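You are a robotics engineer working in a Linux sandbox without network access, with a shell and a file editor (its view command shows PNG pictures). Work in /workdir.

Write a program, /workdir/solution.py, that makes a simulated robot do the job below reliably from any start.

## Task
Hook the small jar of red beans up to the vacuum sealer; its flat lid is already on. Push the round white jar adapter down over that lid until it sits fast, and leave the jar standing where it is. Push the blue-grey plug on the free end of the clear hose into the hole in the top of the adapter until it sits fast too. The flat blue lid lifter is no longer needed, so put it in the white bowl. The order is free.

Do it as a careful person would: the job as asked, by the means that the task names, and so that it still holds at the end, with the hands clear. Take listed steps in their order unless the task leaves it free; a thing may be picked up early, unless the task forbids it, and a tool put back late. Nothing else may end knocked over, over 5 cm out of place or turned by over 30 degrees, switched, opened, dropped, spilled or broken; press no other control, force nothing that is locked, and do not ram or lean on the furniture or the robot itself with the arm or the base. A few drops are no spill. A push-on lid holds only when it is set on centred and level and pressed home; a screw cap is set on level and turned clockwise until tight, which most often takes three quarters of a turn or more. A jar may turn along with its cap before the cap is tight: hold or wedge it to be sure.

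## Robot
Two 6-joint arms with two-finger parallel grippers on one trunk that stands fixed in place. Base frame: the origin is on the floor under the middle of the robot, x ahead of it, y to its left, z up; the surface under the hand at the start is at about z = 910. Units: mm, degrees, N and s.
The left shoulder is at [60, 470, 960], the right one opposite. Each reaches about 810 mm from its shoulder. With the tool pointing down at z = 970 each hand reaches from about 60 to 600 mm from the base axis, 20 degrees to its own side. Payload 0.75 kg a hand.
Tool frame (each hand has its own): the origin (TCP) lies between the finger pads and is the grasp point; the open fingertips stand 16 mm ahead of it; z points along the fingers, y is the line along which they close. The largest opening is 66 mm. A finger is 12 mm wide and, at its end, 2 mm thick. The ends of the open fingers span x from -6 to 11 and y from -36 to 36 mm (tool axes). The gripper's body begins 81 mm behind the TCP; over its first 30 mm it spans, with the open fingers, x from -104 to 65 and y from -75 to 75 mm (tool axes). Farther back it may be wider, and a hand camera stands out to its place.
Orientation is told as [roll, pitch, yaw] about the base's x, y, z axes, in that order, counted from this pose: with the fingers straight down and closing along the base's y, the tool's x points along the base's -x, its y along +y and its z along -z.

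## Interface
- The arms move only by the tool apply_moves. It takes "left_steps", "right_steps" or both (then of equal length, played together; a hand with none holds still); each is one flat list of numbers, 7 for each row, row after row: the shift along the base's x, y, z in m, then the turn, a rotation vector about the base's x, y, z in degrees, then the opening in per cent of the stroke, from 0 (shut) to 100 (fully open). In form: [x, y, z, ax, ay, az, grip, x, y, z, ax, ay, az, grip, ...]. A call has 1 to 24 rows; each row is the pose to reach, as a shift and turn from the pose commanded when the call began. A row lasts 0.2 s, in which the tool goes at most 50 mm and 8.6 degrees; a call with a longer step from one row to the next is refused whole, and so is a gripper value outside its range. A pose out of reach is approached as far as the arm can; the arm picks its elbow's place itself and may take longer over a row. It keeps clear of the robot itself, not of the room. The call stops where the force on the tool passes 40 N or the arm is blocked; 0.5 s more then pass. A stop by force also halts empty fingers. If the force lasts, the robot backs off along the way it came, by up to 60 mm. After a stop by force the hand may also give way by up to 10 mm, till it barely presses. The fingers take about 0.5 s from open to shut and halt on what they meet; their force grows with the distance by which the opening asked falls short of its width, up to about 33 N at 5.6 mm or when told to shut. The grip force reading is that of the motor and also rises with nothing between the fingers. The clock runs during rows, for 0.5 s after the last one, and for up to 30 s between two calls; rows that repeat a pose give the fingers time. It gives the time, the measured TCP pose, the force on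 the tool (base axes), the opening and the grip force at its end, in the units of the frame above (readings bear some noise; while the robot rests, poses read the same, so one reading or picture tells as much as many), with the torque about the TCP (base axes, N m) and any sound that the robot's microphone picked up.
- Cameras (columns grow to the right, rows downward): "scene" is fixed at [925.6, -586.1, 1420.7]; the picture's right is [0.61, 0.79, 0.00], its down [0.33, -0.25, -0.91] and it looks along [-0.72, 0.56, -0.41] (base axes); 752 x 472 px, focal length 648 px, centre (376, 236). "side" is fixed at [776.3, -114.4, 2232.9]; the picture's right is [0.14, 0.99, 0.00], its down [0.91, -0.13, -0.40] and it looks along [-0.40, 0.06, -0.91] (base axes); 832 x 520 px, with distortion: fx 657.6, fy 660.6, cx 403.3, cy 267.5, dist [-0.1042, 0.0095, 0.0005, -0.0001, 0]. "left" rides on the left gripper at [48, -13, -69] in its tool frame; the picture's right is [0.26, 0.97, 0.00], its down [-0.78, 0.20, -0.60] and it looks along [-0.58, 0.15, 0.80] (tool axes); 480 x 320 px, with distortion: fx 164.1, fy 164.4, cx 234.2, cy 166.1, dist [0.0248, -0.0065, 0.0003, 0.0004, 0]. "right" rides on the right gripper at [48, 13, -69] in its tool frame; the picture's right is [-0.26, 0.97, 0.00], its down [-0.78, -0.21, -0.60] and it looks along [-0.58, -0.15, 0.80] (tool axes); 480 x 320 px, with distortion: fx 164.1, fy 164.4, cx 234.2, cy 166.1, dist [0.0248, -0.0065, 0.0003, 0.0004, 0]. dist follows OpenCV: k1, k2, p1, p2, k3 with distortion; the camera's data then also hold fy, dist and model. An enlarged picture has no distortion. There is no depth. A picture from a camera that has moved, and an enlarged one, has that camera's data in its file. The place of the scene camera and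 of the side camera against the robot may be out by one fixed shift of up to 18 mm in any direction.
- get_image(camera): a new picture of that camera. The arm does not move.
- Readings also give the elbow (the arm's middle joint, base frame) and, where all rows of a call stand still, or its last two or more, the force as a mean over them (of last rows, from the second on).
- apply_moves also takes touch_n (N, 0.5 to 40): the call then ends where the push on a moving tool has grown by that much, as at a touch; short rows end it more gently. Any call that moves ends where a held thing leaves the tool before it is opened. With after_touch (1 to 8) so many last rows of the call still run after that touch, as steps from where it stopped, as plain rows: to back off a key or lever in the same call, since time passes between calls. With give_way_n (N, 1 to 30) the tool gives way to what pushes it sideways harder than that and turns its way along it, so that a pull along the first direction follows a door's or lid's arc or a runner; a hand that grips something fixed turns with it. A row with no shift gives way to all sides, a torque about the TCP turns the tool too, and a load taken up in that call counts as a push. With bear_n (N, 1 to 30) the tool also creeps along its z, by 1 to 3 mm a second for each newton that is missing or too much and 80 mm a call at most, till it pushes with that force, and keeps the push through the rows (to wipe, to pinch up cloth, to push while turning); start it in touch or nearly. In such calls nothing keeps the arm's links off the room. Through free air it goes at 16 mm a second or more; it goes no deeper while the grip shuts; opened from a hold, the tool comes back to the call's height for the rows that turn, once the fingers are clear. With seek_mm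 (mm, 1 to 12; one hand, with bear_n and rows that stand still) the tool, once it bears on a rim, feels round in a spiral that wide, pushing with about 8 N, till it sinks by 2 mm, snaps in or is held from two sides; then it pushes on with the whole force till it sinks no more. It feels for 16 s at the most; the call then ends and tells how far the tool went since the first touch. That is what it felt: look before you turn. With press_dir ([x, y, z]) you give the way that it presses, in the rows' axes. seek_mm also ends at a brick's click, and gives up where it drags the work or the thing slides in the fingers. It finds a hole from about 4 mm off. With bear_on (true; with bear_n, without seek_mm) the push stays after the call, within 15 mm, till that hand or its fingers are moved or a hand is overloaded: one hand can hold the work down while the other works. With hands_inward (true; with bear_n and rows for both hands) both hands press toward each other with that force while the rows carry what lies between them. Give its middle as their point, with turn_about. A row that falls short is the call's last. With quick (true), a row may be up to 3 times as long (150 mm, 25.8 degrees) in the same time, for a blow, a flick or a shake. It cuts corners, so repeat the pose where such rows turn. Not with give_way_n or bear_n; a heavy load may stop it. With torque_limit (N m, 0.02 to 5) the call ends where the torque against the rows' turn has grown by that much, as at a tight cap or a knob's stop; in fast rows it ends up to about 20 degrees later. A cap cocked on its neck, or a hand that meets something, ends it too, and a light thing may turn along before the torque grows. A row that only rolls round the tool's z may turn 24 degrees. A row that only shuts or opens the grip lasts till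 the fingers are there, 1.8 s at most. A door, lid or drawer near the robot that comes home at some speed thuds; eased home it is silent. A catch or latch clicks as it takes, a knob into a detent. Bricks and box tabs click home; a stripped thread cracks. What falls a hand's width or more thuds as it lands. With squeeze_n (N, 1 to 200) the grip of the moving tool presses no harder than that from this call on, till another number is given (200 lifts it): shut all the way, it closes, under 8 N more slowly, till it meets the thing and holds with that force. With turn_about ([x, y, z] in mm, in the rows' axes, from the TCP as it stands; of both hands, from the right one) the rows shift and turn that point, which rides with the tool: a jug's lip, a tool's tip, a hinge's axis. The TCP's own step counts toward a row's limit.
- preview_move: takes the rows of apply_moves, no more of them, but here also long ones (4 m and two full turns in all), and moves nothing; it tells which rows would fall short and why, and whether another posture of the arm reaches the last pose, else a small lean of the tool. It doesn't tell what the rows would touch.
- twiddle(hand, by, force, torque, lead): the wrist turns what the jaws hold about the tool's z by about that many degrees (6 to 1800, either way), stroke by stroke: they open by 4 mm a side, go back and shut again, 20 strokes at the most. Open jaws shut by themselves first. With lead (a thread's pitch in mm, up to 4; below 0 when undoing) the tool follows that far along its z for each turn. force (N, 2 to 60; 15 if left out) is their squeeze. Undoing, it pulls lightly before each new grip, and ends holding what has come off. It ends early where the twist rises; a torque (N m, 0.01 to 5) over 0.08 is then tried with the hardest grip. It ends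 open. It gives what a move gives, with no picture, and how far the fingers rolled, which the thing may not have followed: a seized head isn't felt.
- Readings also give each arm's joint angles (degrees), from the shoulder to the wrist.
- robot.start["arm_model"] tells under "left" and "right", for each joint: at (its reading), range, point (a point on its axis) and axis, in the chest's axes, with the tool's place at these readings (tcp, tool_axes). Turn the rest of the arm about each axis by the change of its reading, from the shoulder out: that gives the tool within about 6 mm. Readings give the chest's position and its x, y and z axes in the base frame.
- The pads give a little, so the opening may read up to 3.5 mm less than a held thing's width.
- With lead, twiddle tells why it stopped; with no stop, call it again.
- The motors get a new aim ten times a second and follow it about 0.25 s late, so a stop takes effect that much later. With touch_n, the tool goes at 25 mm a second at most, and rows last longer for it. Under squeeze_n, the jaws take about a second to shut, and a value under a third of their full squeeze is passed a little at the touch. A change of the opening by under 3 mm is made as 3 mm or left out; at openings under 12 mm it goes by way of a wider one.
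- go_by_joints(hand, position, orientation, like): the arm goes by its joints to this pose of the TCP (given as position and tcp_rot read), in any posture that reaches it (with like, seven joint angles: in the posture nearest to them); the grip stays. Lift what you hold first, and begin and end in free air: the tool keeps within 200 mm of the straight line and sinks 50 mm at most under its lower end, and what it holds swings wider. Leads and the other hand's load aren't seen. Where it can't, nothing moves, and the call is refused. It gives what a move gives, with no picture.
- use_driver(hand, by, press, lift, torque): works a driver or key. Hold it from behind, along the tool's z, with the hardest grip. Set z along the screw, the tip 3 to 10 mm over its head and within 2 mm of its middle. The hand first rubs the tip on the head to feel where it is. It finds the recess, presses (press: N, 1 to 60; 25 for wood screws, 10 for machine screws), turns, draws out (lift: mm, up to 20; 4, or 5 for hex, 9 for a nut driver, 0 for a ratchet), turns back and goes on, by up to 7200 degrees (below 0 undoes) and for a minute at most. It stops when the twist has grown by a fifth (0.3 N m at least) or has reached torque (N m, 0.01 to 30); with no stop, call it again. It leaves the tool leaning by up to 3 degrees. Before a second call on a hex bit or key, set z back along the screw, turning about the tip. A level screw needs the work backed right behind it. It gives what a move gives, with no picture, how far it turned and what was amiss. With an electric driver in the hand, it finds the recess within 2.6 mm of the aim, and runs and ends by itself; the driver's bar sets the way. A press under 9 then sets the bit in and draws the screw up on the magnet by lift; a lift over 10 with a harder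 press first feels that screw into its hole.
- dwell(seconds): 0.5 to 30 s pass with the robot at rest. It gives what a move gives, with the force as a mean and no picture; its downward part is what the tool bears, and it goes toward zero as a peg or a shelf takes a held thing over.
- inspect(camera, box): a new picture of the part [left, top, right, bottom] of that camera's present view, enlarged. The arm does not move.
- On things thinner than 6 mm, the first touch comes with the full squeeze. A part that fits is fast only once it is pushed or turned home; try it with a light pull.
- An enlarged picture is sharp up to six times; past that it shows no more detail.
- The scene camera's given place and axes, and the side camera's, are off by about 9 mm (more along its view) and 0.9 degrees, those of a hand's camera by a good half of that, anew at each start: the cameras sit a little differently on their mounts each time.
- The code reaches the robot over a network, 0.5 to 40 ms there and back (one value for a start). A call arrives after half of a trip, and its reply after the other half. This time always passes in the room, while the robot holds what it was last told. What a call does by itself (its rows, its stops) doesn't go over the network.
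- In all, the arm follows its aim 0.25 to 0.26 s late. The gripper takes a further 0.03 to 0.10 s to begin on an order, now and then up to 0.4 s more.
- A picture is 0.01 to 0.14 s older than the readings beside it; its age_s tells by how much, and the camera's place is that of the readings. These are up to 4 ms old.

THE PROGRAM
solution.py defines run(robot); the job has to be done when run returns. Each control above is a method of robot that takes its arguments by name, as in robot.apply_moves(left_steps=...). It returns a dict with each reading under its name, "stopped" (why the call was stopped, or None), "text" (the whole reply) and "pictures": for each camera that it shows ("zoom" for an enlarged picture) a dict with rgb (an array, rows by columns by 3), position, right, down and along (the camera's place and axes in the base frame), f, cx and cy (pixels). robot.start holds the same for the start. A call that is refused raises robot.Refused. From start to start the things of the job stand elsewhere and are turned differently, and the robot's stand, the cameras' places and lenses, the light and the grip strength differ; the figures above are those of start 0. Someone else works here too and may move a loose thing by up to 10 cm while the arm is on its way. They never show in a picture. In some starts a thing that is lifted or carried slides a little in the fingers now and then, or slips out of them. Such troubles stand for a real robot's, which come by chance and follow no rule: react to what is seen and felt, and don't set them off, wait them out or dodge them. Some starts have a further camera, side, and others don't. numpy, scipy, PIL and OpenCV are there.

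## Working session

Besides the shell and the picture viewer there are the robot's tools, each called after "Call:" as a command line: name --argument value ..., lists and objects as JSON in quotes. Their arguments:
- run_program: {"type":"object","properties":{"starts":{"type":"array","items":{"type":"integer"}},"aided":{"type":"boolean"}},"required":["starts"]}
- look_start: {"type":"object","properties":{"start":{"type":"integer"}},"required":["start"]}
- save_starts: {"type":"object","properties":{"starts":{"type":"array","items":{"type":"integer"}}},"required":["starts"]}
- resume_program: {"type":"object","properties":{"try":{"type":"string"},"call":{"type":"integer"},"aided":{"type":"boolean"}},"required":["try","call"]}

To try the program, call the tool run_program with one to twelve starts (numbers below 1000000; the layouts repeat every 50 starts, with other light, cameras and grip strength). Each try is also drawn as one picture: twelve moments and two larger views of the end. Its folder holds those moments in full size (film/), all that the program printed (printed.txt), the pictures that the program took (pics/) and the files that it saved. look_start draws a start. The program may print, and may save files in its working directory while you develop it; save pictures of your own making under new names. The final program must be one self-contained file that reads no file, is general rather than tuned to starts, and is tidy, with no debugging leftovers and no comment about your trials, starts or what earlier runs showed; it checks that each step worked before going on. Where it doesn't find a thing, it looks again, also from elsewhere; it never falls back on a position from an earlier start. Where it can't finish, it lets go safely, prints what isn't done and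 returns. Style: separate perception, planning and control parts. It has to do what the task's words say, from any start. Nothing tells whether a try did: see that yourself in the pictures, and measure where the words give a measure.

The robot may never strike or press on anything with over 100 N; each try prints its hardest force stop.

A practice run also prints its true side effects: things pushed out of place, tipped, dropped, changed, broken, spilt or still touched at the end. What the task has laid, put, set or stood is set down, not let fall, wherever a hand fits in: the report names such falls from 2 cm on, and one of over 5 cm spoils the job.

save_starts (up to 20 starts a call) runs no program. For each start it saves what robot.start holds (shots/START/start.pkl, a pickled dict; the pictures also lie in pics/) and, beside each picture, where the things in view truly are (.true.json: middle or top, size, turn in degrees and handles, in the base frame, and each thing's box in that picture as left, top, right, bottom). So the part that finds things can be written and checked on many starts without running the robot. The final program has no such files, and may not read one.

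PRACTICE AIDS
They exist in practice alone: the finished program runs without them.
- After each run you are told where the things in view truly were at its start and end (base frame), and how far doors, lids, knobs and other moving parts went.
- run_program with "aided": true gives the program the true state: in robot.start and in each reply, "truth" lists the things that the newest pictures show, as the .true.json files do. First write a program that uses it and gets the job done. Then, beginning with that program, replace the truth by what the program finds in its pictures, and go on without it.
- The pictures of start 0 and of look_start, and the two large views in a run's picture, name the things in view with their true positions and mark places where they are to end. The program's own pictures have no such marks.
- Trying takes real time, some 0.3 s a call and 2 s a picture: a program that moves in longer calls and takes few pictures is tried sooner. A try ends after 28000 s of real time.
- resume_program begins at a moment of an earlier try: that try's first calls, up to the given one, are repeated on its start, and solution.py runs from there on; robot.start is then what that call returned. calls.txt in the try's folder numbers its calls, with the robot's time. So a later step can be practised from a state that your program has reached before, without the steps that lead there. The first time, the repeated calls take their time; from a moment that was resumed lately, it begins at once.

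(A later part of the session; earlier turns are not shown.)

```bash
cd /workdir && cat src/p4_plan.py
```

```text
# --------------------------------------------------- planning: arm kinematics

UPPER_ARM, FOREARM, HAND = 306.0, 300.0, 200.0
FINGERS_DOWN = np.diag([-1.0, 1.0, -1.0])
WIDE_OPEN = 66.0
MARGIN = 4.0

# Waist, shoulder lean, elbow bend, forearm roll, wrist pitch, hand roll. The lean keeps the elbow
# from swinging out behind the robot, the pitch keeps the wrist away from its singular posture.
JOINT_LIMITS = np.array([[-110, -15, 24, -150, 20, -160], [110, 78, 150, 150, 119, 160]], float)
JOINT_COMFORT = np.array([[-80, -5, 45, -50, 40, -70], [80, 60, 135, 50, 108, 70]], float)


def tool_axes(heading, tilt):
    """Fingers leaning from straight down toward this heading, with the hand camera on the near side."""
    return about_z(heading) @ about_y(-tilt) @ FINGERS_DOWN


def tool_with(local, point, axes):
    """The tool pose with these axes that has its point `local` at `point`."""
    return Pose(point - axes @ local, axes)


def backed(tool, distance):
    return tool.moved(-distance * tool.axis)


def joints_of(side, tool):
    wrist = tool.p - HAND * tool.axis - SHOULDERS[side]
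    span = np.clip(norm(wrist), 20, UPPER_ARM + FOREARM - 0.01)
    lean = angle_between(UP, wrist) - np.degrees(
        np.arccos((UPPER_ARM ** 2 + span ** 2 - FOREARM ** 2) / (2 * UPPER_ARM * span)))
    bend = np.degrees(np.arccos((span ** 2 - UPPER_ARM ** 2 - FOREARM ** 2) / (2 * UPPER_ARM * FOREARM)))
    hand = (about_z(heading_of(wrist)) @ about_y(lean + bend)).T @ tool.R
    return np.array([heading_of(wrist), lean, bend, *np.degrees([
        np.arctan2(hand[1, 2], hand[0, 2]), np.arccos(np.clip(hand[2, 2], -1, 1)), np.arctan2(hand[2, 1], -hand[2, 0])])])


def arm_plane(side, tool):
    return about_z(heading_of(backed(tool, HAND).p - SHOULDERS[side]))


def elbow_of(side, joints):
    return SHOULDERS[side] + UPPER_ARM * (about_z(joints[0]) @ about_y(joints[1]))[:, 2]


def tool_of(side, joints):
    forearm = about_z(joints[0]) @ about_y(joints[1] + joints[2])
    axes = forearm @ about_z(joints[3]) @ about_y(joints[4]) @ about_z(joints[5])
    return Pose(elbow_of(side, joints) + FOREARM * forearm[:, 2] + HAND * axes[:, 2], axes)


def strain(side, tool):
    """0 for an easy posture, about 1 for each joint at its limit, infinite beyond."""
    joints = joints_of(side, tool)
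    used = np.maximum((joints - JOINT_COMFORT) / (JOINT_LIMITS - JOINT_COMFORT), 0)
    return float(np.sum(used ** 2)) if used.max() <= 1 else np.inf


def home(side):
    return Pose(SHOULDERS[side] + [260, 0, 210], FINGERS_DOWN)


# -------------------------------------------------------- planning: collisions

def filled_box(xs, ys, zs):
    return box(*(np.linspace(low, high, int((high - low) / 26) + 2) for low, high in (xs, ys, zs)))


GRIPPER_BODY = np.concatenate([
    filled_box((-20, 20), (-76, 76), (-97, -72)),
    filled_box((20, 63), (-28, 28), (-97, -72)),
    filled_box((-121, 6), (-28, 28), (-134, -92)),
    lathe([(35, z) for z in range(-230, -120, 25)], 8),
])


def arm_points(side, tool, opening):
    """Points on the fingers, and points on the rest of the gripper and the forearm."""
    solids = finger_solids(opening)
    tips = np.concatenate(solids + [(solid[:4] + solid[4:8]) / 2 for solid in solids])
    forearm = np.linspace(backed(tool, HAND).p, elbow_of(side, joints_of(side, tool)), 8)
    return tool.at(tips), np.concatenate([tool.at(GRIPPER_BODY), forearm - 35 * UP, forearm + 35 * UP])


class Layout(dict):
    """The poses in which the job's things are believed to be, by their kinds."""

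    def __missing__(self, kind):
        raise Trouble(f"the {kind.name} was not found")

    def with_pose(self, kind, pose):
        return Layout({**self, kind: pose})

    def capped(self, pose):
        """The layout once the adapter sits on the jar in this pose."""
        rest = {kind: self[kind] for kind in self if kind not in (JAR, ADAPTER)}
        return Layout({**rest, CAPPED_JAR: pose})

    def obstacles(self, without):
        """Upright rings as rows of x, y, inner radius, outer radius, bottom and top."""
        rings = []
        for kind, pose in self.items():
            if kind in without:
                continue
            top, centre = pose.at(kind.corners)[:, 2].max(), pose.at(kind.middle)[:2]
            if kind is LIFTER:
                rings += [[*pose.at([0, 0, z])[:2], 0, 18, 0, top] for z in range(-44, 45, 22)]
            elif kind is ADAPTER:
                rings += [[*centre, 0, 22, 0, top], [*centre, 0, 45, 0, top - 18]]
            elif kind is JAR:
                rings += [[*centre, 0, 36, 0, top], [*centre, 0, 41, 0, top - 26]]
            elif kind is CAPPED_JAR:
                rings += [[*centre, 0, 22, 0, top], [*centre, 0, 45, top - 52, top - 18], [*centre, 0, 41, 0, top - 52]]
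            else:
                rings.append([*centre, 70 * (kind is BOWL), kind.radius, 0, top])
        return np.array(rings).reshape(-1, 6)

    def gap(self, points, without=()):
        """Least distance of these points from any thing."""
        rings, heights = self.obstacles(without), points[:, 2:]
        radii = np.linalg.norm(points[:, None, :2] - rings[:, :2], axis=-1)
        aside = np.maximum(np.maximum(rings[:, 2] - radii, radii - rings[:, 3]), 0)
        beyond = np.maximum(np.maximum(rings[:, 4] - heights, heights - rings[:, 5]), 0)
        return np.hypot(aside, beyond).min(initial=999)

    def clearance(self, side, tool, opening, touching=(), without=()):
        """Least distance of the arm from the table and the things, but of the fingers from those they touch."""
        tips, body = arm_points(side, tool, opening)
        return min(self.gap(tips, [*touching, *without]), self.gap(body, without), 1.5 * (body[:, 2].min() - TABLE) - 10)

    def cost(self, side, tools, opening, touching=(), without=()):
        """How awkward the worst of these tool poses is; infinite if one is out of reach or too near something."""
        worst = max(strain(side, tool) for tool in tools)
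        if worst == np.inf:
            return worst
        room = min(self.clearance(side, tool, opening, touching, without) for tool in tools)
        return worst + (max(45 - room, 0) / 20) ** 2 + (max(17 - room, 0) / 4) ** 2 if room > MARGIN else np.inf


# ----------------------------------------------------------- planning: grasps

class Grip:
    """Where a thing is taken, and its grasps: (awkwardness, tool pose in the thing's grip frame)."""

    def __init__(self, point, widths, opening, grasps):
        self.point, self.widths, self.opening, self.grasps = np.array(point, float), widths, opening, grasps


def round_knob():
    return [(0.0, tool_with([3.5, 0, 4], np.zeros(3), tool_axes(heading, tilt)))
            for heading in range(-105, 106, 15) for tilt in (20, 32, 44, 56)]


def across_bar(offsets, skews, opening):
    """Grasps across a bar that lies along x, with the lower fingertip just over the table."""
    grasps = []
    for heading, skew, lean, roll, offset in itertools.product((0, 180), skews, range(-30, 51, 10), (0, -12, 12), offsets):
        axes = about_z(skew) @ turn([roll, 0, 0]) @ tool_axes(heading, lean)
        lowest = (box([-5, 5], [-opening / 2, opening / 2], [0]) @ axes.T)[:, 2].min()
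        awkward = 1.4 * (roll != 0) + 0.8 * (skew != 0) + 0.4 * (lean > 30) + abs(offset) / 50
        grasps.append((awkward, tool_with(FINGERTIP, np.array([offset, 0, max(-lowest - 5.5, -4.5)]), axes)))
    return grasps


GRIPS = {
    ADAPTER: Grip([0, 0, 50], (38, 45), WIDE_OPEN, round_knob()),
    LIFTER: Grip([5.5, 0, 0], (8, 27), 46.0, across_bar((0, -30, 18), (0,), 46.0)),
    PLUG: Grip([0, 0, 29], (9.5, 21), 34.0, across_bar((0, 4, -7), (0, -15, 15), 34.0)),
}
STANDOFFS = (110.0, 45.0, 16.0)


def levelled(kind, pose):
    """The pose of a thing at rest, rid of the tilt that its measurement has."""
    point = GRIPS[kind].point if kind in GRIPS else kind.middle
    axes = np.eye(3)
    if kind.long:
        axes = lying(heading_of(pose.axis))
        axes = axes @ about_z(90 * round(heading_of(axes.T @ pose.R[:, 0]) / 90))
    return tool_with(point, pose.at(point), axes)


def grip_frame(kind, pose):
    return Pose(pose.at(GRIPS[kind].point), about_z(heading_of(pose.axis) if kind.long else 0))


def hold_of(kind, tool, pose):
    """How the thing sits in the tool once gripped: between the pads, and a long thing squared to them."""
    hold, point = tool.inverse() * pose, GRIPS[kind].point
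    axes = hold.R
    if kind.long:
        face = axes[:, np.abs(axes[1, :2]).argmax()]
        axes = turn_between(face, [0, np.sign(face[1]), 0]) @ axes
    return tool_with(point, hold.at(point) * [1, 0, 1], axes)


class Goal:
    """Poses in which a thing may end, the things that the fingers then come near, and what a hold costs there."""

    def __init__(self, poses, near=(), sides=("left", "right"), hold_cost=lambda hold: 0.0, final=True):
        self.poses, self.near, self.sides, self.hold_cost, self.final = poses, near, sides, hold_cost, final


class Transfer:
    """One hand's way to take a thing (grasp, in its grip frame) to an end pose."""

    def __init__(self, side, grasp, end, final, cost):
        self.side, self.grasp, self.end, self.final, self.cost = side, grasp, end, final, cost


def best_end(layout, kind, side, hold, goal, now):
    """The goal pose, and its cost, that suits a thing held at `hold` in the tool, which is at `now`."""
    best, least = None, np.inf
    for end in goal.poses:
        tool = end * hold.inverse()
        turned = (norm(turn_vector(tool.R @ now.R.T)) / 130) ** 2
        if turned + strain(side, tool) < least:
            cost = turned + layout.cost(side, [tool, tool.moved(60 * UP)], GRIPS[kind].opening, goal.near, [kind])
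            if cost < least:
                best, least = end, cost
    return best, least


def possible_picks(layout, kind, sides=("left", "right"), most_awkward=np.inf):
    """(cost, side, grasp) of every way to take the thing where it is, the easiest first."""
    frame, grip = grip_frame(kind, layout[kind]), GRIPS[kind]
    picks = [(awkward + layout.cost(side, [backed(frame * grasp, d) for d in (0, 40, 100)], grip.opening, [kind]),
              side, grasp) for side in sides for awkward, grasp in grip.grasps if awkward <= most_awkward]
    return sorted((pick for pick in picks if pick[0] < np.inf), key=lambda pick: pick[0])


def plan_direct(layout, kind, goal, picks):
    pose, best = levelled(kind, layout[kind]), None
    frame = grip_frame(kind, pose)
    for pick_cost, side, grasp in picks:
        if best and pick_cost > best.cost:
            break
        hold = hold_of(kind, frame * grasp, pose)
        cost = pick_cost + goal.hold_cost(hold)
        if side in goal.sides and cost < (best.cost if best else np.inf):
            end, end_cost = best_end(layout, kind, side, hold, goal, frame * grasp)
            if end is not None and (best is None or cost + end_cost < best.cost):
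                best = Transfer(side, grasp, end, goal.final, cost + end_cost)
    return best


def free_spots(layout, kind):
    """Resting poses on bare table among the other things, the handiest first."""
    pose = levelled(kind, layout[kind])
    here = pose.at(kind.middle)
    if here[2] > TABLE + kind.rest + 15:
        here[2] = TABLE + kind.rest
    if kind is PLUG:
        # The hose draws the plug back from any place but those to the side of it.
        points, turns, handiest = here + np.outer((35, -35, 60, -60), np.cross(UP, pose.axis)), (0,), here
    else:
        nearest = min(layout[other].at(other.middle)[0] for other in layout)
        points = box(np.arange(nearest + 25, 540, 35), np.arange(-175, 250, 35), [here[2]])
        turns, handiest = ((0, 45, -45, 90) if kind.long else (0,)), np.array([400, 0, here[2]])
    spots = [(norm(point - handiest) + abs(angle), kind.placed(point, about_z(angle) @ pose.R))
             for point in points for angle in turns
             if layout.gap(point[None], [kind]) > kind.radius + 35 and not under_hose(layout, kind, point)]
    return [spot for _, spot in sorted(spots, key=lambda spot: spot[0])]


def under_hose(layout, kind, point):
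    if kind is PLUG or PLUG not in layout:
        return False
    return norm(flat(point - layout[PLUG].at([0, 0, 100]))) < kind.radius + 90


def plan_transfer(layout, kind, goal, good_enough):
    """Straight to the goal if one grasp serves both ends well enough, else first to a spot from which one does."""
    picks = possible_picks(layout, kind)
    direct = plan_direct(layout, kind, goal, picks)
    if direct and direct.cost < good_enough:
        return direct
    best, least = direct, direct.cost if direct else np.inf
    fetched = 0
    for spot in free_spots(layout, kind):
        first = plan_direct(layout, kind, Goal([spot] if kind.long else turned_poses(spot), final=False), picks[:24])
        if first:
            then = layout.with_pose(kind, spot)
            onward = plan_direct(then, kind, goal, possible_picks(then, kind, goal.sides, 0.0))
            fetched += 1
            if onward and max(first.cost, onward.cost) + 0.7 < least:
                best, least = first, max(first.cost, onward.cost) + 0.7
            if (best is not direct and least < 2.2) or fetched > (20 if best else 80):
                break
    return best


def resting_place(layout, kind, side, hold, now):
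    """Where a thing in the hand can be put back on the table: where it was taken, or else on a free spot."""
    taken_at = layout[kind]
    spots = [taken_at] * int(taken_at.at(kind.middle)[2] < TABLE + kind.rest + 15) + free_spots(layout, kind)
    for spot in spots:
        end, _ = best_end(layout, kind, side, hold, Goal([spot] if kind.long else turned_poses(spot)), now)
        if end is not None:
            return end
    raise Trouble(f"there is no room to set the {kind.name} down")


def turned_poses(pose, step=15):
    return [Pose(pose.p, about_z(angle) @ pose.R) for angle in range(0, 360, step)]


BOWL_REST = 35.0


def in_bowl(bowl, axes):
    """The pose with these axes in which the lid lifter rests across the bowl."""
    return LIFTER.grounded(LIFTER.placed(bowl.p, axes), bowl.p[2] + BOWL_REST)


def in_own_sight(hold):
    """Whether the hand's camera looks down past a plug held like this, onto the hole."""
    return hold.axis[0] > 0


def plug_hold_cost(hold):
    """Infinite if the fingers would meet the adapter's knob before the plug is home."""
    finger = finger_solids(16)[0]
    edges = hold.inverse().at(np.concatenate(np.linspace(finger[:4], finger[4:8], 26)))
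    over_knob = np.hypot(edges[:, 0], edges[:, 1]) < 22
    if edges[over_knob, 2].min() - SEATS[PLUG].depth < KNOB_TOP - RECESS_FLOOR + 2.5:
        return np.inf
    return 0.0 if in_own_sight(hold) else 1.2


def goal_of(layout, kind):
    if kind is LIFTER:
        axes = levelled(kind, layout[kind]).R
        return Goal([in_bowl(layout[BOWL], about_z(angle) @ axes) for angle in range(0, 360, 15)])
    seat = SEATS[kind]
    seated = seat.home(layout[seat.base])
    if kind is ADAPTER:
        return Goal(turned_poses(seated), [JAR], ["left"])
    return Goal(turned_poses(seated.moved(seat.depth * UP), 10), [CAPPED_JAR], ["left"], plug_hold_cost)


def adapter_goes_first(layout):
    """Whether the lid lifter is easier to take once the adapter is on the jar."""
    if not all(kind in layout for kind in (LIFTER, ADAPTER, JAR)):
        return False
    now, later = (min([pick[0] for pick in possible_picks(each, LIFTER)], default=99)
                  for each in (layout, layout.capped(SEATS[ADAPTER].home(layout[JAR]))))
    return later < now - 0.2


# --------------------------------------------------- planning: looks and routes

HAND_CAMERA = np.array([48.0, 0.0, -69.0])
FREE_SIGHT = about_y(-8) @ UP
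OVER_ALL = TABLE + 175


def lookouts(layout, point, sides, tilts, distances, floor, of=(), across=np.zeros(3)):
    """(side, tool pose) from which a hand's camera has a view of the point, the best first.

    The first of the tilts and of the distances are the ones preferred, and views square to `across`."""
    found = []
    for side, swing, tilt, distance in itertools.product(sides, (0, -20, 20, -40, 40), tilts, distances):
        axes = tool_axes(heading_of(point - SHOULDERS[side]) + swing, tilt)
        tool = tool_with(HAND_CAMERA + distance * FREE_SIGHT, point, axes)
        if tool.p[2] > floor:
            blocked = layout.gap(np.linspace(tool.at(HAND_CAMERA), point, 12), of) < 20
            cost = 3 * blocked + abs(swing) / 100 + abs(tilt - tilts[0]) / 25 + abs(distance - distances[0]) / 100
            cost += 2 * (unit(flat(tool.axis)) @ across) ** 4
            found.append((cost + layout.cost(side, [tool], WIDE_OPEN), side, tool))
    return [(side, tool) for cost, side, tool in sorted(found, key=lambda entry: entry[0]) if cost < np.inf]


def pressing_pose(point):
    """The left tool's pose with its shut fingertips on this point."""
    heading = heading_of(point - SHOULDERS["left"])
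    tools = [tool_with(FINGERTIP, point, tool_axes(heading, tilt)) for tilt in (10, 17, 24, 31, 38)]
    return min(tools, key=lambda tool: strain("left", tool.moved(25 * UP)) + angle_between(tool.axis, -UP) / 30)


def watch_posts(layout, point, eye):
    """Poses from which the right hand's camera sees the point from another side than a camera at `eye` does."""
    views = [tool for _, tool in lookouts(layout, point, ["right"], (52, 60, 44, 68, 36), range(250, 500, 30),
                                          TABLE + 120, list(layout), unit(flat(point - eye)))]
    posts = []
    for tool in views:
        if all(angle_between(tool.axis, post.axis) > 18 for post in posts):
            posts.append(tool)
    return posts[:3]


def raised_joints(side, tool, height):
    """The joints that bring the tool up to this height, drawn in toward the shoulder as far as its reach needs."""
    tool = tool.moved(max(height - tool.p[2], 0) * UP)
    wrist = backed(tool, HAND).p - SHOULDERS[side]
    farthest = np.sqrt(max((0.975 * (UPPER_ARM + FOREARM)) ** 2 - wrist[2] ** 2, 1))
    tool = tool.moved(min(farthest - norm(flat(wrist)), 0) * unit(flat(wrist)))
    return np.clip(joints_of(side, tool), *JOINT_LIMITS)


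def route(layout, side, start, goal, opening, load=None, hold=None):
    """Poses from start to goal: up, across by the joints at the least height that clears all, and down.

    The plug goes as straight as the joints allow, so that its hose is not led round anything."""

    def clear(tool):
        if load is None:
            return tool.p[2] > OVER_ALL - 10 and layout.clearance(side, tool, opening) > 35
        corners = (tool * hold).at(load.corners[::5])
        return min(layout.clearance(side, tool, opening, without=[load]), layout.gap(corners, [load]),
                   corners[:, 2].min() - TABLE) > 28

    for straightness in (1, 0.7, 0.4, 0) if load is PLUG else (0,):
        for height in np.arange(min(start.p[2], goal.p[2]), TABLE + 330 - 90 * straightness, 15):
            ends = [raised_joints(side, end, height) for end in (start, goal)]
            swing = [tool_of(side, joints) for joints in np.linspace(*ends, int(np.abs(ends[1] - ends[0]).max() / 3.5) + 2)]
            line = np.linspace(swing[0].p, swing[-1].p, len(swing))
            across = [tool.moved(straightness * (point - tool.p)) for tool, point in zip(swing, line)]
            if all(strain(side, tool) < np.inf for tool in across[1:-1] if straightness) and all(map(clear, across)):
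                return [*across, goal]
    return None
```

```bash
cd /workdir && sed -n '160,262p' runs/023_start13/dbg.txt | sed -E 's/ +/ /g' | cut -c1-170
```

```text
189 235s press look adapter [ 546.8 278.2 1040.1] err [-0.2 2.2 -1.9] tilt 0.8 sup 0.75 seen 0.89
193 241s bear 4 [ 547. 279.1 1080.6] [22.0, -7.2, 14.9] snaps 0 None ja[546 276 971] t0
194 242s ease [ 3.3 -1.1 0. ] [-19.4, 7.7, -11.9]
195 245s bear 8 [ 548.3 279.3 1080.4] [15.1, -4.8, 18.9] snaps 0 None ja[547 276 971] t0
196 247s bear 12 [ 547.5 280.2 1080.2] [12.8, -5.7, 22.6] snaps 0 None 
197 248s ease [ 0.7 -1.7 0. ] [-5.1, 3.6, 9.1]
198 251s >> heard: snap
198 251s bear 16 [ 547.8 280. 1080.2] [12.2, -2.4, 30.8] snaps 1 None 
201 254s adapter pressed ad[ 547 275 1045] t0
203 263s take plug left final False cost 0.3 [ 3. 29. 87. -33. 64. -82.]
208 273s standoff 110 plug [503.6 385.7 927.3] err [11.6 -3.3 11.3] head -80 pitch -2 roll 3 sup 0.94 seen 1.00
210 276s standoff 45 plug [501.4 386. 926.3] err [ 9.4 -3. 10.3] head -80 pitch -3 roll 6 sup 0.85 seen 1.00
214 279s standoff 16 plug [500. 386.5 924.7] err [ 8. -2.5 8.7] head -79 pitch -1 roll 5 sup 0.79 seen 1.00
217 283s bear 2 [498.1 388.2 934.5] [4.4, 2.1, 9.1] snaps 1 None 
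217 283s miss [-2. -1.6 1. ]
218 284s width 16.2
221 288s hold plug [ 5. 0. 14.3] moved [-0.6 -0.7 0.4] turned [ 2.5 -0.7 1.7] sup 0.84 seen 0.59
225 292s lowered ja[546 276 971] t0 ad[ 546 276 1044] t0 pl[426 380 916] t90
228 295s released pl[432 377 916] t90
232 306s check left plug [436.5 375.3 919.5] err [ 4.5 -1.7 3.5] head -57 pitch -1 roll 5 sup 0.97 seen 1.00
232 306s take plug left final True cost 2.2 [ -15. 22. 90. 0. 68. -138.]
238 323s standoff 110 plug [437.7 372.3 915.4] err [ 5.7 -4.7 -0.6] head -57 pitch 3 roll 4 sup 0.94 seen 1.00
240 326s standoff 45 plug [434.4 373.3 915.7] err [ 2.4 -3.7 -0.3] head -56 pitch 3 roll 4 sup 0.83 seen 1.00
244 329s standoff 16 plug [433.3 374.2 915.3] err [ 1.3 -2.8 -0.7] head -55 pitch 3 roll 1 sup 0.73 seen 1.00
248 334s bear 2 [439.6 368.5 927.7] [0.9, 0.2, 7.9] snaps 1 None 
248 334s miss [-0.3 1.9 0.4]
249 335s width 16.2
252 345s carried plug [ 2. 34. 77. -95. 81. -72.]
253 345s hold plug [ 1.2 0. 11.7] moved [ 0.2 -0.2 4.5] turned [ -0.3 -13.1 -0. ] sup 0.87 seen 0.56
254 348s carried plug [ 2. 43. 70. -102. 96. -70.]
255 348s hold plug [ 1.4 0. 16.2] moved [-0.4 -0.6 0.1] turned [-4.9 0.3 -2.2] sup 0.88 seen 0.58
258 356s right [-8.1 -9.2 4.8] ax [ 0.6 -11.6] sd [4.6 6.8 1.3] over [0. 0. 0.] jar wit 0.76/1.00 plug 0.86/0.93
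259 356s scene None jar wit 0.27/1.00
260 356s left None jar wit 0.44/0.32
262 364s right [-25.5 -27.7 5.2] ax [-2.1 -3.3] sd [4.7 3.4 1.3] over [0. 0. 0.] jar wit 0.78/1.00 plug 0.80/0.88
262 364s GAP [-13.7 -18.2 4.4] ax [ 4.8 -2.2] true [-14.6 -17.2 5.9] tilt 6 F [0.1, -0.7, 6.4] op 16.2
263 367s move 35 [-0.7 -3.9 27.1] 1.7
264 368s move 35 [-0.4 0.3 36.4] 0.2
265 368s right [-6.5 -7.2 35.8] ax [-2.7 1.7] sd [3.3 2.5 1.2] over [-12.1 -8.9 1.7] jar wit 0.81/1.00 plug 0.82/1.00
265 368s GAP [ 2.3 -0.7 34.4] ax [-2. 1.5] true [ 1.7 -0.5 38.8] tilt 2 F [-7.1, -2.1, -5.2] op 16.2
266 370s move 14 [-0.5 -0.1 13.5] 0.2
267 370s right [-14.9 -9.2 16.1] ax [0.3 1.2] sd [2.5 2. 1.2] over [-12.1 -8.9 1.7] jar wit 0.80/0.99 plug 0.68/0.80
267 370s GAP [-1.5 0.6 14. ] ax [0.2 0.2] true [-2.1 0.9 17.8] tilt 3 F [4.4, -1.6, 4.0] op 16.2
268 371s move 14 [-0.4 0.9 12.6] 0.5
269 371s right [-11.5 -7.2 14.6] ax [-0.1 0.2] sd [2.1 1.6 1.2] over [-12.1 -8.9 1.7] jar wit 0.79/0.99 plug 0.82/0.82
269 371s GAP [-0.3 1. 12.8] ax [0.3 0.1] true [-1.1 1. 15.8] tilt 3 F [-17.8, -0.3, 0.2] op 16.2
270 372s move 5 [-0.8 0.3 5.2] 0.5
271 373s move 5 [-0.8 0.2 4.8] 0.5
272 374s move 5 [-0.7 -0.2 4.8] 0.5
273 374s right [-13.7 -9.4 7.3] ax [-0.4 -0.3] sd [2.4 1.9 1.2] over [-12.1 -8.9 1.7] jar wit 0.77/0.88 plug 0.84/0.81
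273 374s GAP [-1.1 -0.1 5.2] ax [ 0.5 -0.2] true [-1.2 0.1 7.8] tilt 3 F [-16.9, 0.3, 1.2] op 16.2
274 376s move 5 [-0.2 -0.4 4.7] 0.6
275 376s right [-12.4 -9.2 7.1] ax [-0.8 -0.6] sd [2.5 1.9 1.2] over [-12.1 -8.9 1.7] jar wit 0.79/0.85 plug 0.72/0.83
275 376s GAP [-0.4 -0.4 5. ] ax [ 0.2 -0.5] true [-0.1 0.2 7.8] tilt 3 F [-17.9, 0.8, -0.3] op 16.2
276 377s move 2 [ 0.2 -0.4 3.1] 0.6
277 378s move 0 [ 0.2 -0.2 -1.7] 0.5
278 379s move -1.5 [-0.3 0.7 -1.8] 0.6
279 379s right [-12.2 -8. 0.2] ax [-0.1 0.1] sd [2.7 2.1 1.2] over [-12.1 -8.9 1.7] jar wit 0.81/0.79 plug 0.79/0.67
279 379s GAP [-0.4 0.7 -1.6] ax [-0.1 -0.5] true [0. 1.2 0.8] tilt 3 F [14.6, -0.9, -0.6] op 16.2
280 382s bear 4 [ 555.1 313.9 1109.9] [14.3, -0.3, 9.7] snaps 1 None ja[546 276 971] t1 ad[ 545 276 1045] t1 pl[ 543 278 1085] t2
281 383s ease [ 2.1 -0. 0. ] [-6.7, -2.2, 7.4]
282 386s bear 8 [ 554.7 314.1 1109.9] [-1.0, -1.6, 11.2] snaps 1 None 
283 388s bear 12 [ 554.5 314.5 1109.6] [6.5, -2.3, 16.7] snaps 1 None pl[ 543 278 1085] t3
284 391s bear 16 [ 554.2 315. 1109.2] [5.4, -1.8, 19.4] snaps 1 None ja[546 276 971] t0 ad[ 545 276 1045] t0 pl[ 543 279 1085] t4
285 393s bear 20 [ 554.5 316.6 1108.3] [8.2, -1.3, 23.4] snaps 1 None ad[ 546 276 1044] t0 pl[ 543 279 1085] t8
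286 394s ease [ 0.5 -2.3 0. ] [1.5, 0.2, 22.0]
287 396s bear 23 [ 554.3 317.4 1107.7] [4.8, 1.1, 27.5] snaps 1 None pl[ 543 280 1085] t9
288 397s ease [-0.1 -2.6 0. ] [-1.9, 3.2, 27.0]
289 400s bear 26 [ 554.5 317.8 1104. ] [3.5, 4.0, 30.1] snaps 1 None pl[ 543 280 1085] t11
290 401s ease [-0.8 -2.4 0. ] [6.5, 5.1, 29.8]
291 403s bear 30 [ 555. 317.6 1093.6] [2.0, 3.9, 35.9] snaps 1 None pl[ 542 282 1085] t16
294 407s right [-11. -17.7 31.5] ax [-0.4 10.4] sd [3.6 2.7 1.2] over [-12.1 -8.9 1.7] jar wit 0.75/0.99 plug 0.70/1.00
294 407s GAP [ 2.2 -7.8 29.3] ax [-1.4 9.4] true [ 2.5 -7.2 34.1] tilt 11 F [-1.4, 0.6, -7.9] op 16.2
295 408s move 35 [ 0. -2.4 35.3] 0.6
296 409s move 35 [ 0. -0.4 35.9] 0.3
297 409s right [-10.7 -8.7 37.3] ax [0.5 0.1] sd [3.5 2.7 1.2] over [-12.1 -8.9 1.7] jar wit 0.76/1.00 plug 0.74/1.00
297 409s GAP [ 0.7 -0.3 35.7] ax [0.5 0.1] true [ 1.8 1. 39.8] tilt 4 F [-5.6, -1.5, 0.2] op 16.2
298 411s move 14 [-1.2 0.8 20.1] 0.2
299 412s move 14 [-1.1 0.9 12.2] 0.2
300 413s move 14 [-1.1 0.8 12.1] 0.4
301 413s right [-12. -6.6 15.4] ax [ 1.7 -2. ] sd [2.4 1.8 1.2] over [-12.1 -8.9 1.7] jar wit 0.74/1.00 plug 0.73/0.83
301 413s GAP [-0.9 1.1 12.7] ax [ 0.5 -0.4] true [-1.2 2.1 16.8] tilt 4 F [-15.4, 0.2, 0.0] op 16.2
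302 415s move 5 [-1. -0.5 4.8] 0.6
303 416s move 5 [ 0.3 -0.6 2.9] 0.8
304 416s move 5 [ 0.5 -0.5 3.7] 0.8
305 416s right [-12.2 -8.7 6.9] ax [ 1. -0.2] sd [2.7 2.1 1.2] over [-12.1 -8.9 1.7] jar wit 0.75/0.93 plug 0.67/0.83
305 416s GAP [0. 0.2 4.5] ax [ 0.7 -0.4] true [-0.2 1.1 6.8] tilt 4 F [-6.9, -0.5, -4.5] op 16.2
306 418s move 2 [0.4 0.3 0.8] 0.9
307 419s move 0 [ 0.7 0.5 -1. ] 0.9
308 420s move -1.5 [ 0.4 0.5 -2.4] 0.8
309 420s right [ -9.9 -10.1 0.6] ax [-1. 0.2] sd [2.7 2.1 1.2] over [-12.1 -8.9 1.7] jar wit 0.77/0.84 plug 0.78/0.69
309 420s GAP [ 1.9 -0.5 -2. ] ax [0.1 0.6] true [ 1. 0.8 -0.2] tilt 5 F [20.9, 1.7, 0.7] op 16.2
311 422s right [ -8.1 -10.1 29.8] ax [0.9 1.1] sd [4.3 3.3 1.2] over [-12.1 -8.9 1.7] jar wit 0.74/1.00 plug 0.70/1.00
311 422s GAP [ 3.4 -1.7 28.2] ax [0.6 0.8] true [ 3.8 -0.3 31.8] tilt 5 F [-1.6, 1.6, -7.8] op 16.2
312 424s move 35 [-1.3 -0.5 35.6] 0.4
313 424s right [-11. -9.5 36.3] ax [0.1 1.6] sd [2.4 2. 1.2] over [-12.1 -8.9 1.7] jar wit 0.76/1.00 plug 0.76/0.84
313 424s GAP [-0.5 -0.8 35.3] ax [0.1 0.6] true [-0. 0.8 38.8] tilt 5 F [14.4, -0.2, -2.1] op 16.2
314 425s move 14 [-2.8 1.7 18.8] 0.4
315 426s move 14 [-0.5 2. 11.3] 0.4
316 427s move 14 [-0.6 0.9 12.2] 0.4
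317 427s right [-12.6 -7.1 14.4] ax [ 2.3 -0.7] sd [2.7 2.1 1.2] over [-12.1 -8.9 1.7] jar wit 0.74/1.00 plug 0.71/0.85
317 427s GAP [-0.4 1.3 12.5] ax [0.7 0.2] true [-1.2 2.9 15.8] tilt 5 F [-6.6, 1.3, -7.5] op 16.2
318 429s move 5 [-1.3 0.7 4.1] 0.6
```

```bash
cd /workdir && rm -f view/m.png && python tools/gf.py 023_start13 3 255 258 259 260 262 279 294 
```

```text
(no output)
```

View /workdir/view/m.png

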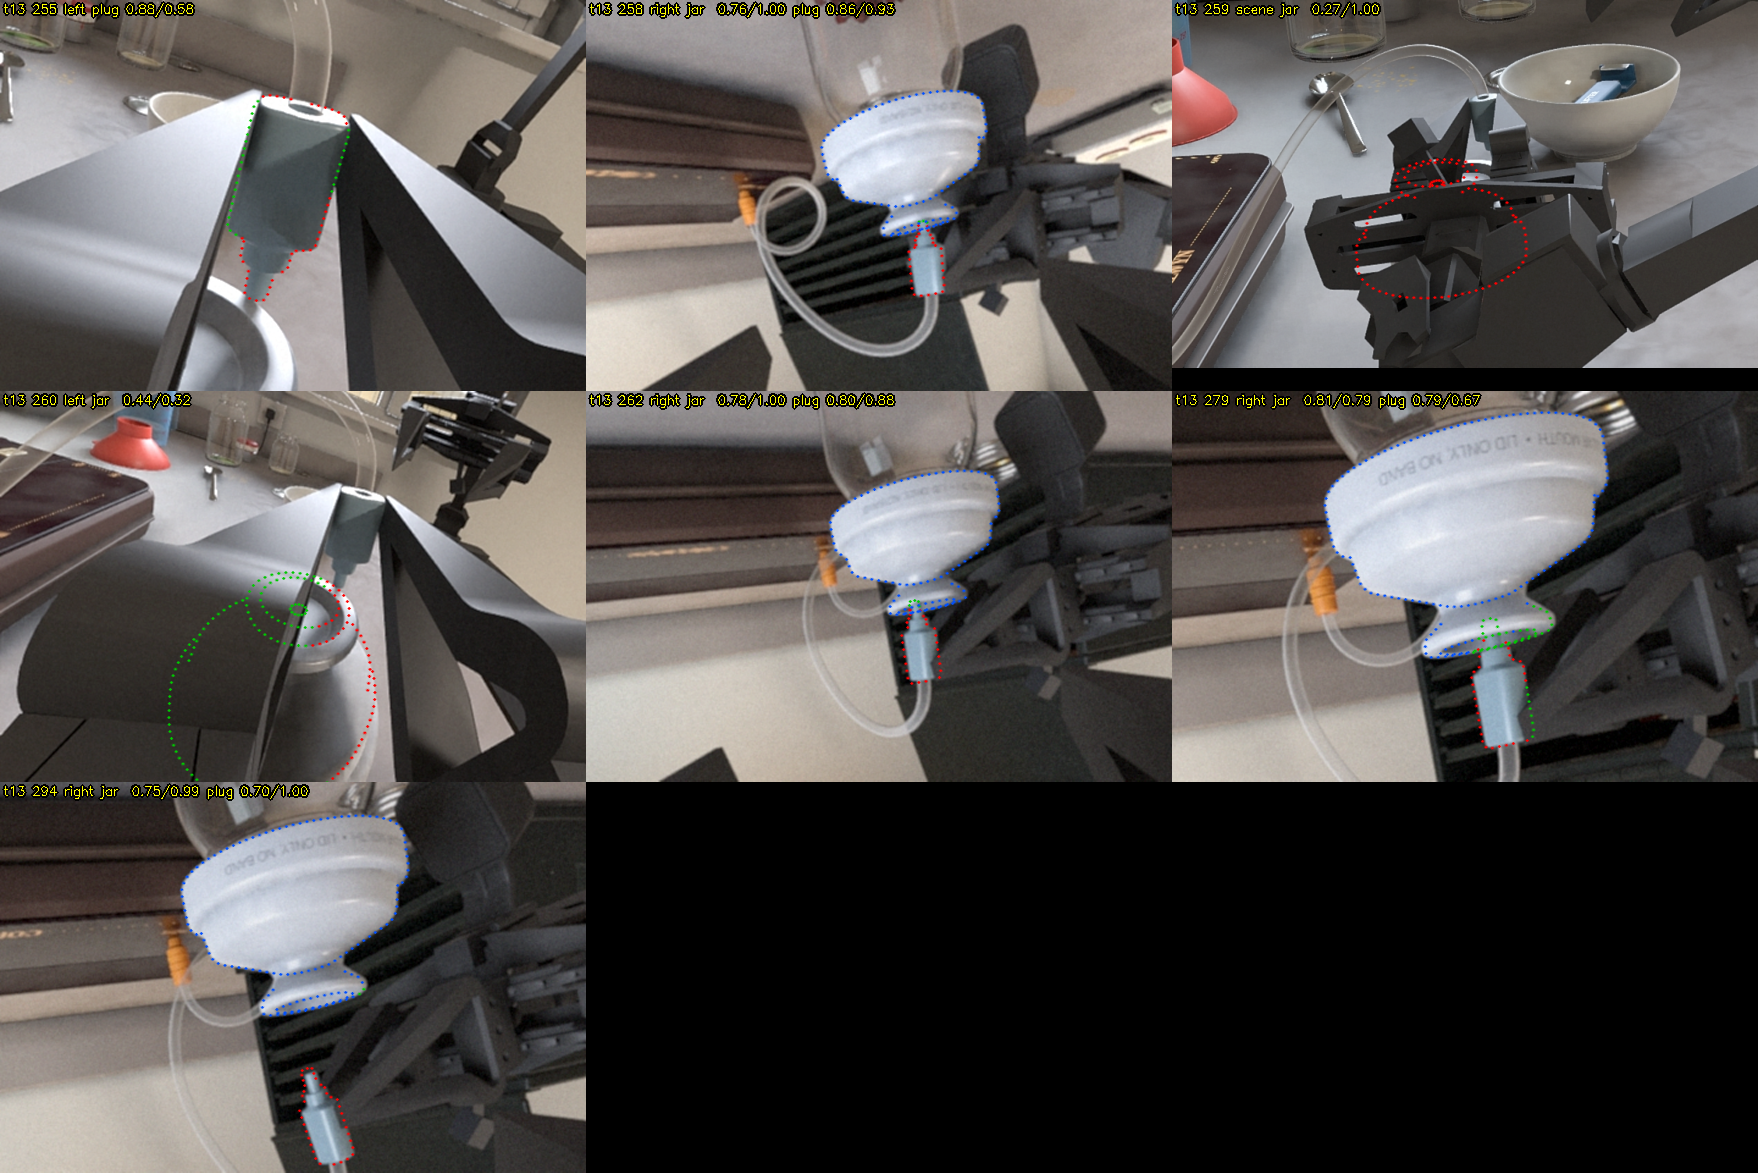

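```bash
cd /workdir && awk '$1>=319' runs/023_start13/dbg.txt | grep -E "bear|TROUBLE|>>|take|released|GAP.*true.* -?[01]\.[0-9]\] tilt" | sed -E 's/ +/ /g' | cut -c1-150 | head -70
```

```text
326 435s GAP [-1. 0.9 -1.3] ax [ 1. -0.5] true [-2.4 2.2 0.8] tilt 5 F [4.9, -0.8, 6.5] op 16.2
327 438s bear 4 [ 554.2 311.5 1098.6] [7.6, -1.4, 8.8] snaps 1 None ja[545 276 971] t0 ad[ 545 276 1044] t0 pl[ 543 278 1085] t4
328 440s bear 8 [ 554. 311.9 1098.5] [8.6, -1.0, 12.6] snaps 1 None 
329 443s bear 12 [ 554. 312.1 1098.4] [3.0, -2.4, 14.8] snaps 1 None 
330 445s bear 16 [ 553.8 312.4 1098.2] [6.4, -1.9, 19.3] snaps 1 None pl[ 542 278 1085] t4
331 448s bear 20 [ 553.6 312.8 1098. ] [10.7, -1.9, 23.4] snaps 1 None pl[ 542 279 1085] t4
332 450s bear 23 [ 553.2 313.1 1097.9] [12.4, -1.4, 27.3] snaps 1 None 
333 453s bear 26 [ 553.1 316.7 1094.5] [1.5, 0.8, 30.6] snaps 1 None pl[ 542 282 1085] t14
335 456s bear 30 [ 553. 317.1 1094. ] [6.9, 3.7, 36.8] snaps 1 None pl[ 541 283 1085] t16
361 480s GAP [ 0.3 -1. -1.2] ax [0. 0.3] true [2. 0.9 0.8] tilt 8 F [7.2, 0.3, 6.8] op 16.2
362 483s bear 4 [ 555.7 310.6 1096.4] [5.5, 0.4, 8.7] snaps 1 None ja[544 277 971] t0 ad[ 544 277 1044] t0 pl[ 546 278 1084] t8
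363 485s bear 8 [ 555.8 310.9 1096.2] [6.3, 0.7, 11.8] snaps 1 None 
364 488s bear 12 [ 555.7 311.1 1096.1] [8.1, 0.8, 15.9] snaps 1 None pl[ 546 279 1084] t8
365 490s bear 16 [ 555.4 311.6 1095.8] [9.7, 0.9, 19.7] snaps 1 None pl[ 545 279 1084] t8
366 493s bear 20 [ 555.2 311.9 1095.5] [11.5, 1.5, 25.0] snaps 1 None 
367 495s bear 23 [ 555.1 312.1 1095.4] [11.7, 1.4, 28.0] snaps 1 None 
368 498s bear 26 [ 554.9 312.3 1095.3] [12.0, 0.5, 30.8] snaps 1 None 
369 500s bear 30 [ 554.7 312.6 1095. ] [11.2, 2.0, 34.7] snaps 1 None pl[ 544 279 1084] t9
391 520s GAP [ 1. 0.2 -1.3] ax [ 0.9 -0. ] true [2.7 2. 0.8] tilt 8 F [-14.8, -1.8, 0.4] op 16.2
392 523s bear 4 [ 555. 311.9 1097.7] [-1.6, 0.3, 8.6] snaps 1 None ja[543 277 971] t0 ad[ 543 277 1044] t0 pl[ 545 280 1085] t8
393 525s bear 8 [ 554.9 312.1 1097.6] [2.9, 0.4, 12.1] snaps 1 None 
394 528s bear 12 [ 554.9 312.5 1097.1] [6.4, -0.1, 16.4] snaps 1 None pl[ 545 280 1085] t7
395 530s bear 16 [ 554.9 312.9 1096.9] [7.3, 0.7, 19.9] snaps 1 None ja[543 276 971] t0 ad[ 543 276 1044] t0
396 533s bear 20 [ 554.8 313.1 1097.1] [8.2, 0.9, 24.7] snaps 1 None 
397 535s bear 23 [ 554.7 313.4 1096.9] [0.6, 0.2, 27.0] snaps 1 None pl[ 544 281 1085] t8
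398 538s bear 26 [ 555. 314.5 1094.5] [8.3, 2.2, 32.1] snaps 1 None pl[ 545 282 1085] t12
399 540s bear 30 [ 554.9 314.8 1094.2] [-2.4, 1.4, 35.7] snaps 1 None pl[ 544 282 1085] t13
422 561s GAP [-1.8 0.2 0.5] ax [-0.6 -0.1] true [1.2 4. 1.8] tilt 9 F [4.9, 0.5, 2.8] op 16.2
423 564s bear 4 [ 552.4 311.6 1096.2] [5.7, -0.1, 8.6] snaps 1 None pl[ 543 280 1085] t9
424 567s bear 8 [ 552.3 311.9 1096. ] [8.0, 1.2, 12.7] snaps 1 None 
425 569s bear 12 [ 552.3 312.1 1095.8] [10.1, 1.7, 16.0] snaps 1 None 
426 572s bear 16 [ 552.3 312.4 1095.6] [12.1, 2.7, 21.7] snaps 1 None pl[ 542 281 1085] t9
427 574s bear 20 [ 552.1 312.6 1095.4] [12.1, 3.5, 24.4] snaps 1 None pl[ 542 281 1085] t10
428 577s bear 23 [ 552. 312.8 1095.2] [12.9, 2.3, 27.4] snaps 1 None 
429 579s bear 26 [ 551.9 313. 1094.8] [13.3, 3.0, 31.0] snaps 1 None 
430 582s bear 30 [ 551.8 313.2 1094.5] [13.6, 3.3, 36.4] snaps 1 None pl[ 541 281 1085] t11
448 598s GAP [ 0.4 0.2 -0.5] ax [0.1 1.1] true [3. 3.6 0.8] tilt 11 F [-5.9, -0.1, 3.4] op 16.2
449 601s bear 4 [ 554.8 311.9 1095.9] [-0.8, 1.9, 7.6] snaps 1 None pl[ 546 280 1085] t10
450 604s bear 8 [ 554.9 312. 1095.5] [9.2, 1.6, 12.1] snaps 1 None 
451 606s bear 12 [ 554.9 312.2 1095.3] [12.5, 3.4, 16.5] snaps 1 None pl[ 546 281 1085] t10
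452 608s bear 16 [ 554.9 312.4 1095.1] [14.0, 2.3, 19.5] snaps 1 None 
453 611s bear 20 [ 554.8 312.8 1095. ] [15.2, 3.0, 24.6] snaps 1 None pl[ 545 281 1085] t10
454 614s bear 23 [ 554.8 313. 1094.8] [15.7, 3.5, 29.3] snaps 1 None 
455 616s bear 26 [ 554.8 313.2 1094.7] [14.9, 2.6, 32.2] snaps 1 None 
456 619s >> stopped in row 10 (left hand): the force on the tool passed its limit at 40 N (the readings are from after the stop); the commanded pose i
456 619s bear 30 [ 555.1 313.4 1094.7] [-4.8, -0.9, -0.6] snaps 1 stopped in row 10 (left hand): the force on the tool passed its limit at 40 N (the r
471 631s GAP [ 0.6 -1.4 -0.8] ax [-0.7 0.1] true [2.2 1. 0.8] tilt 9 F [-19.9, 0.6, -2.0] op 16.2
473 633s TROUBLE the plug did not go into its seat
490 663s released pl[446 361 916] t90
501 687s take plug left final False cost 0.6 [ -2. 13. 112. -52. 41. 90.]
513 706s bear 2 [461. 359.9 937.8] [1.9, 0.9, 7.0] snaps 1 None 
524 718s released pl[413 328 916] t90
527 722s take plug left final True cost 4.4 [ -27. 18. 96. 12. 61. -155.]
543 752s bear 2 [420.3 322.3 927.7] [-0.9, -0.4, 5.7] snaps 1 None pl[414 329 916] t90
576 796s GAP [ 0.2 -0.6 -0.5] ax [-0.4 1.3] true [ 0.1 -0.4 0.8] tilt 1 F [1.4, -1.3, 5.5] op 16.1
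577 800s bear 4 [ 550.3 310.8 1115.4] [2.9, -1.8, 8.6] snaps 1 None pl[ 541 277 1084] t2
578 802s bear 8 [ 550.1 311.3 1114.4] [0.3, -1.2, 11.6] snaps 1 None pl[ 541 277 1083] t3
579 805s bear 12 [ 549.8 311.8 1113.2] [5.0, -0.3, 15.5] snaps 1 None pl[ 541 278 1082] t3
580 807s bear 16 [ 549.5 312.3 1112.3] [5.1, -1.4, 20.0] snaps 1 None pl[ 541 278 1081] t4
581 810s bear 20 [ 548.9 312.8 1111.2] [5.3, -1.7, 23.8] snaps 1 None pl[ 540 278 1081] t6
582 812s >> heard: snap
582 812s bear 23 [ 549.5 313.3 1107.4] [4.7, -0.8, 28.4] snaps 2 None pl[ 541 278 1077] t6
583 815s bear 2 [ 550.6 312.6 1107.6] [-0.9, 0.6, 7.6] snaps 2 None pl[ 541 278 1077] t4
586 818s plug released 
```

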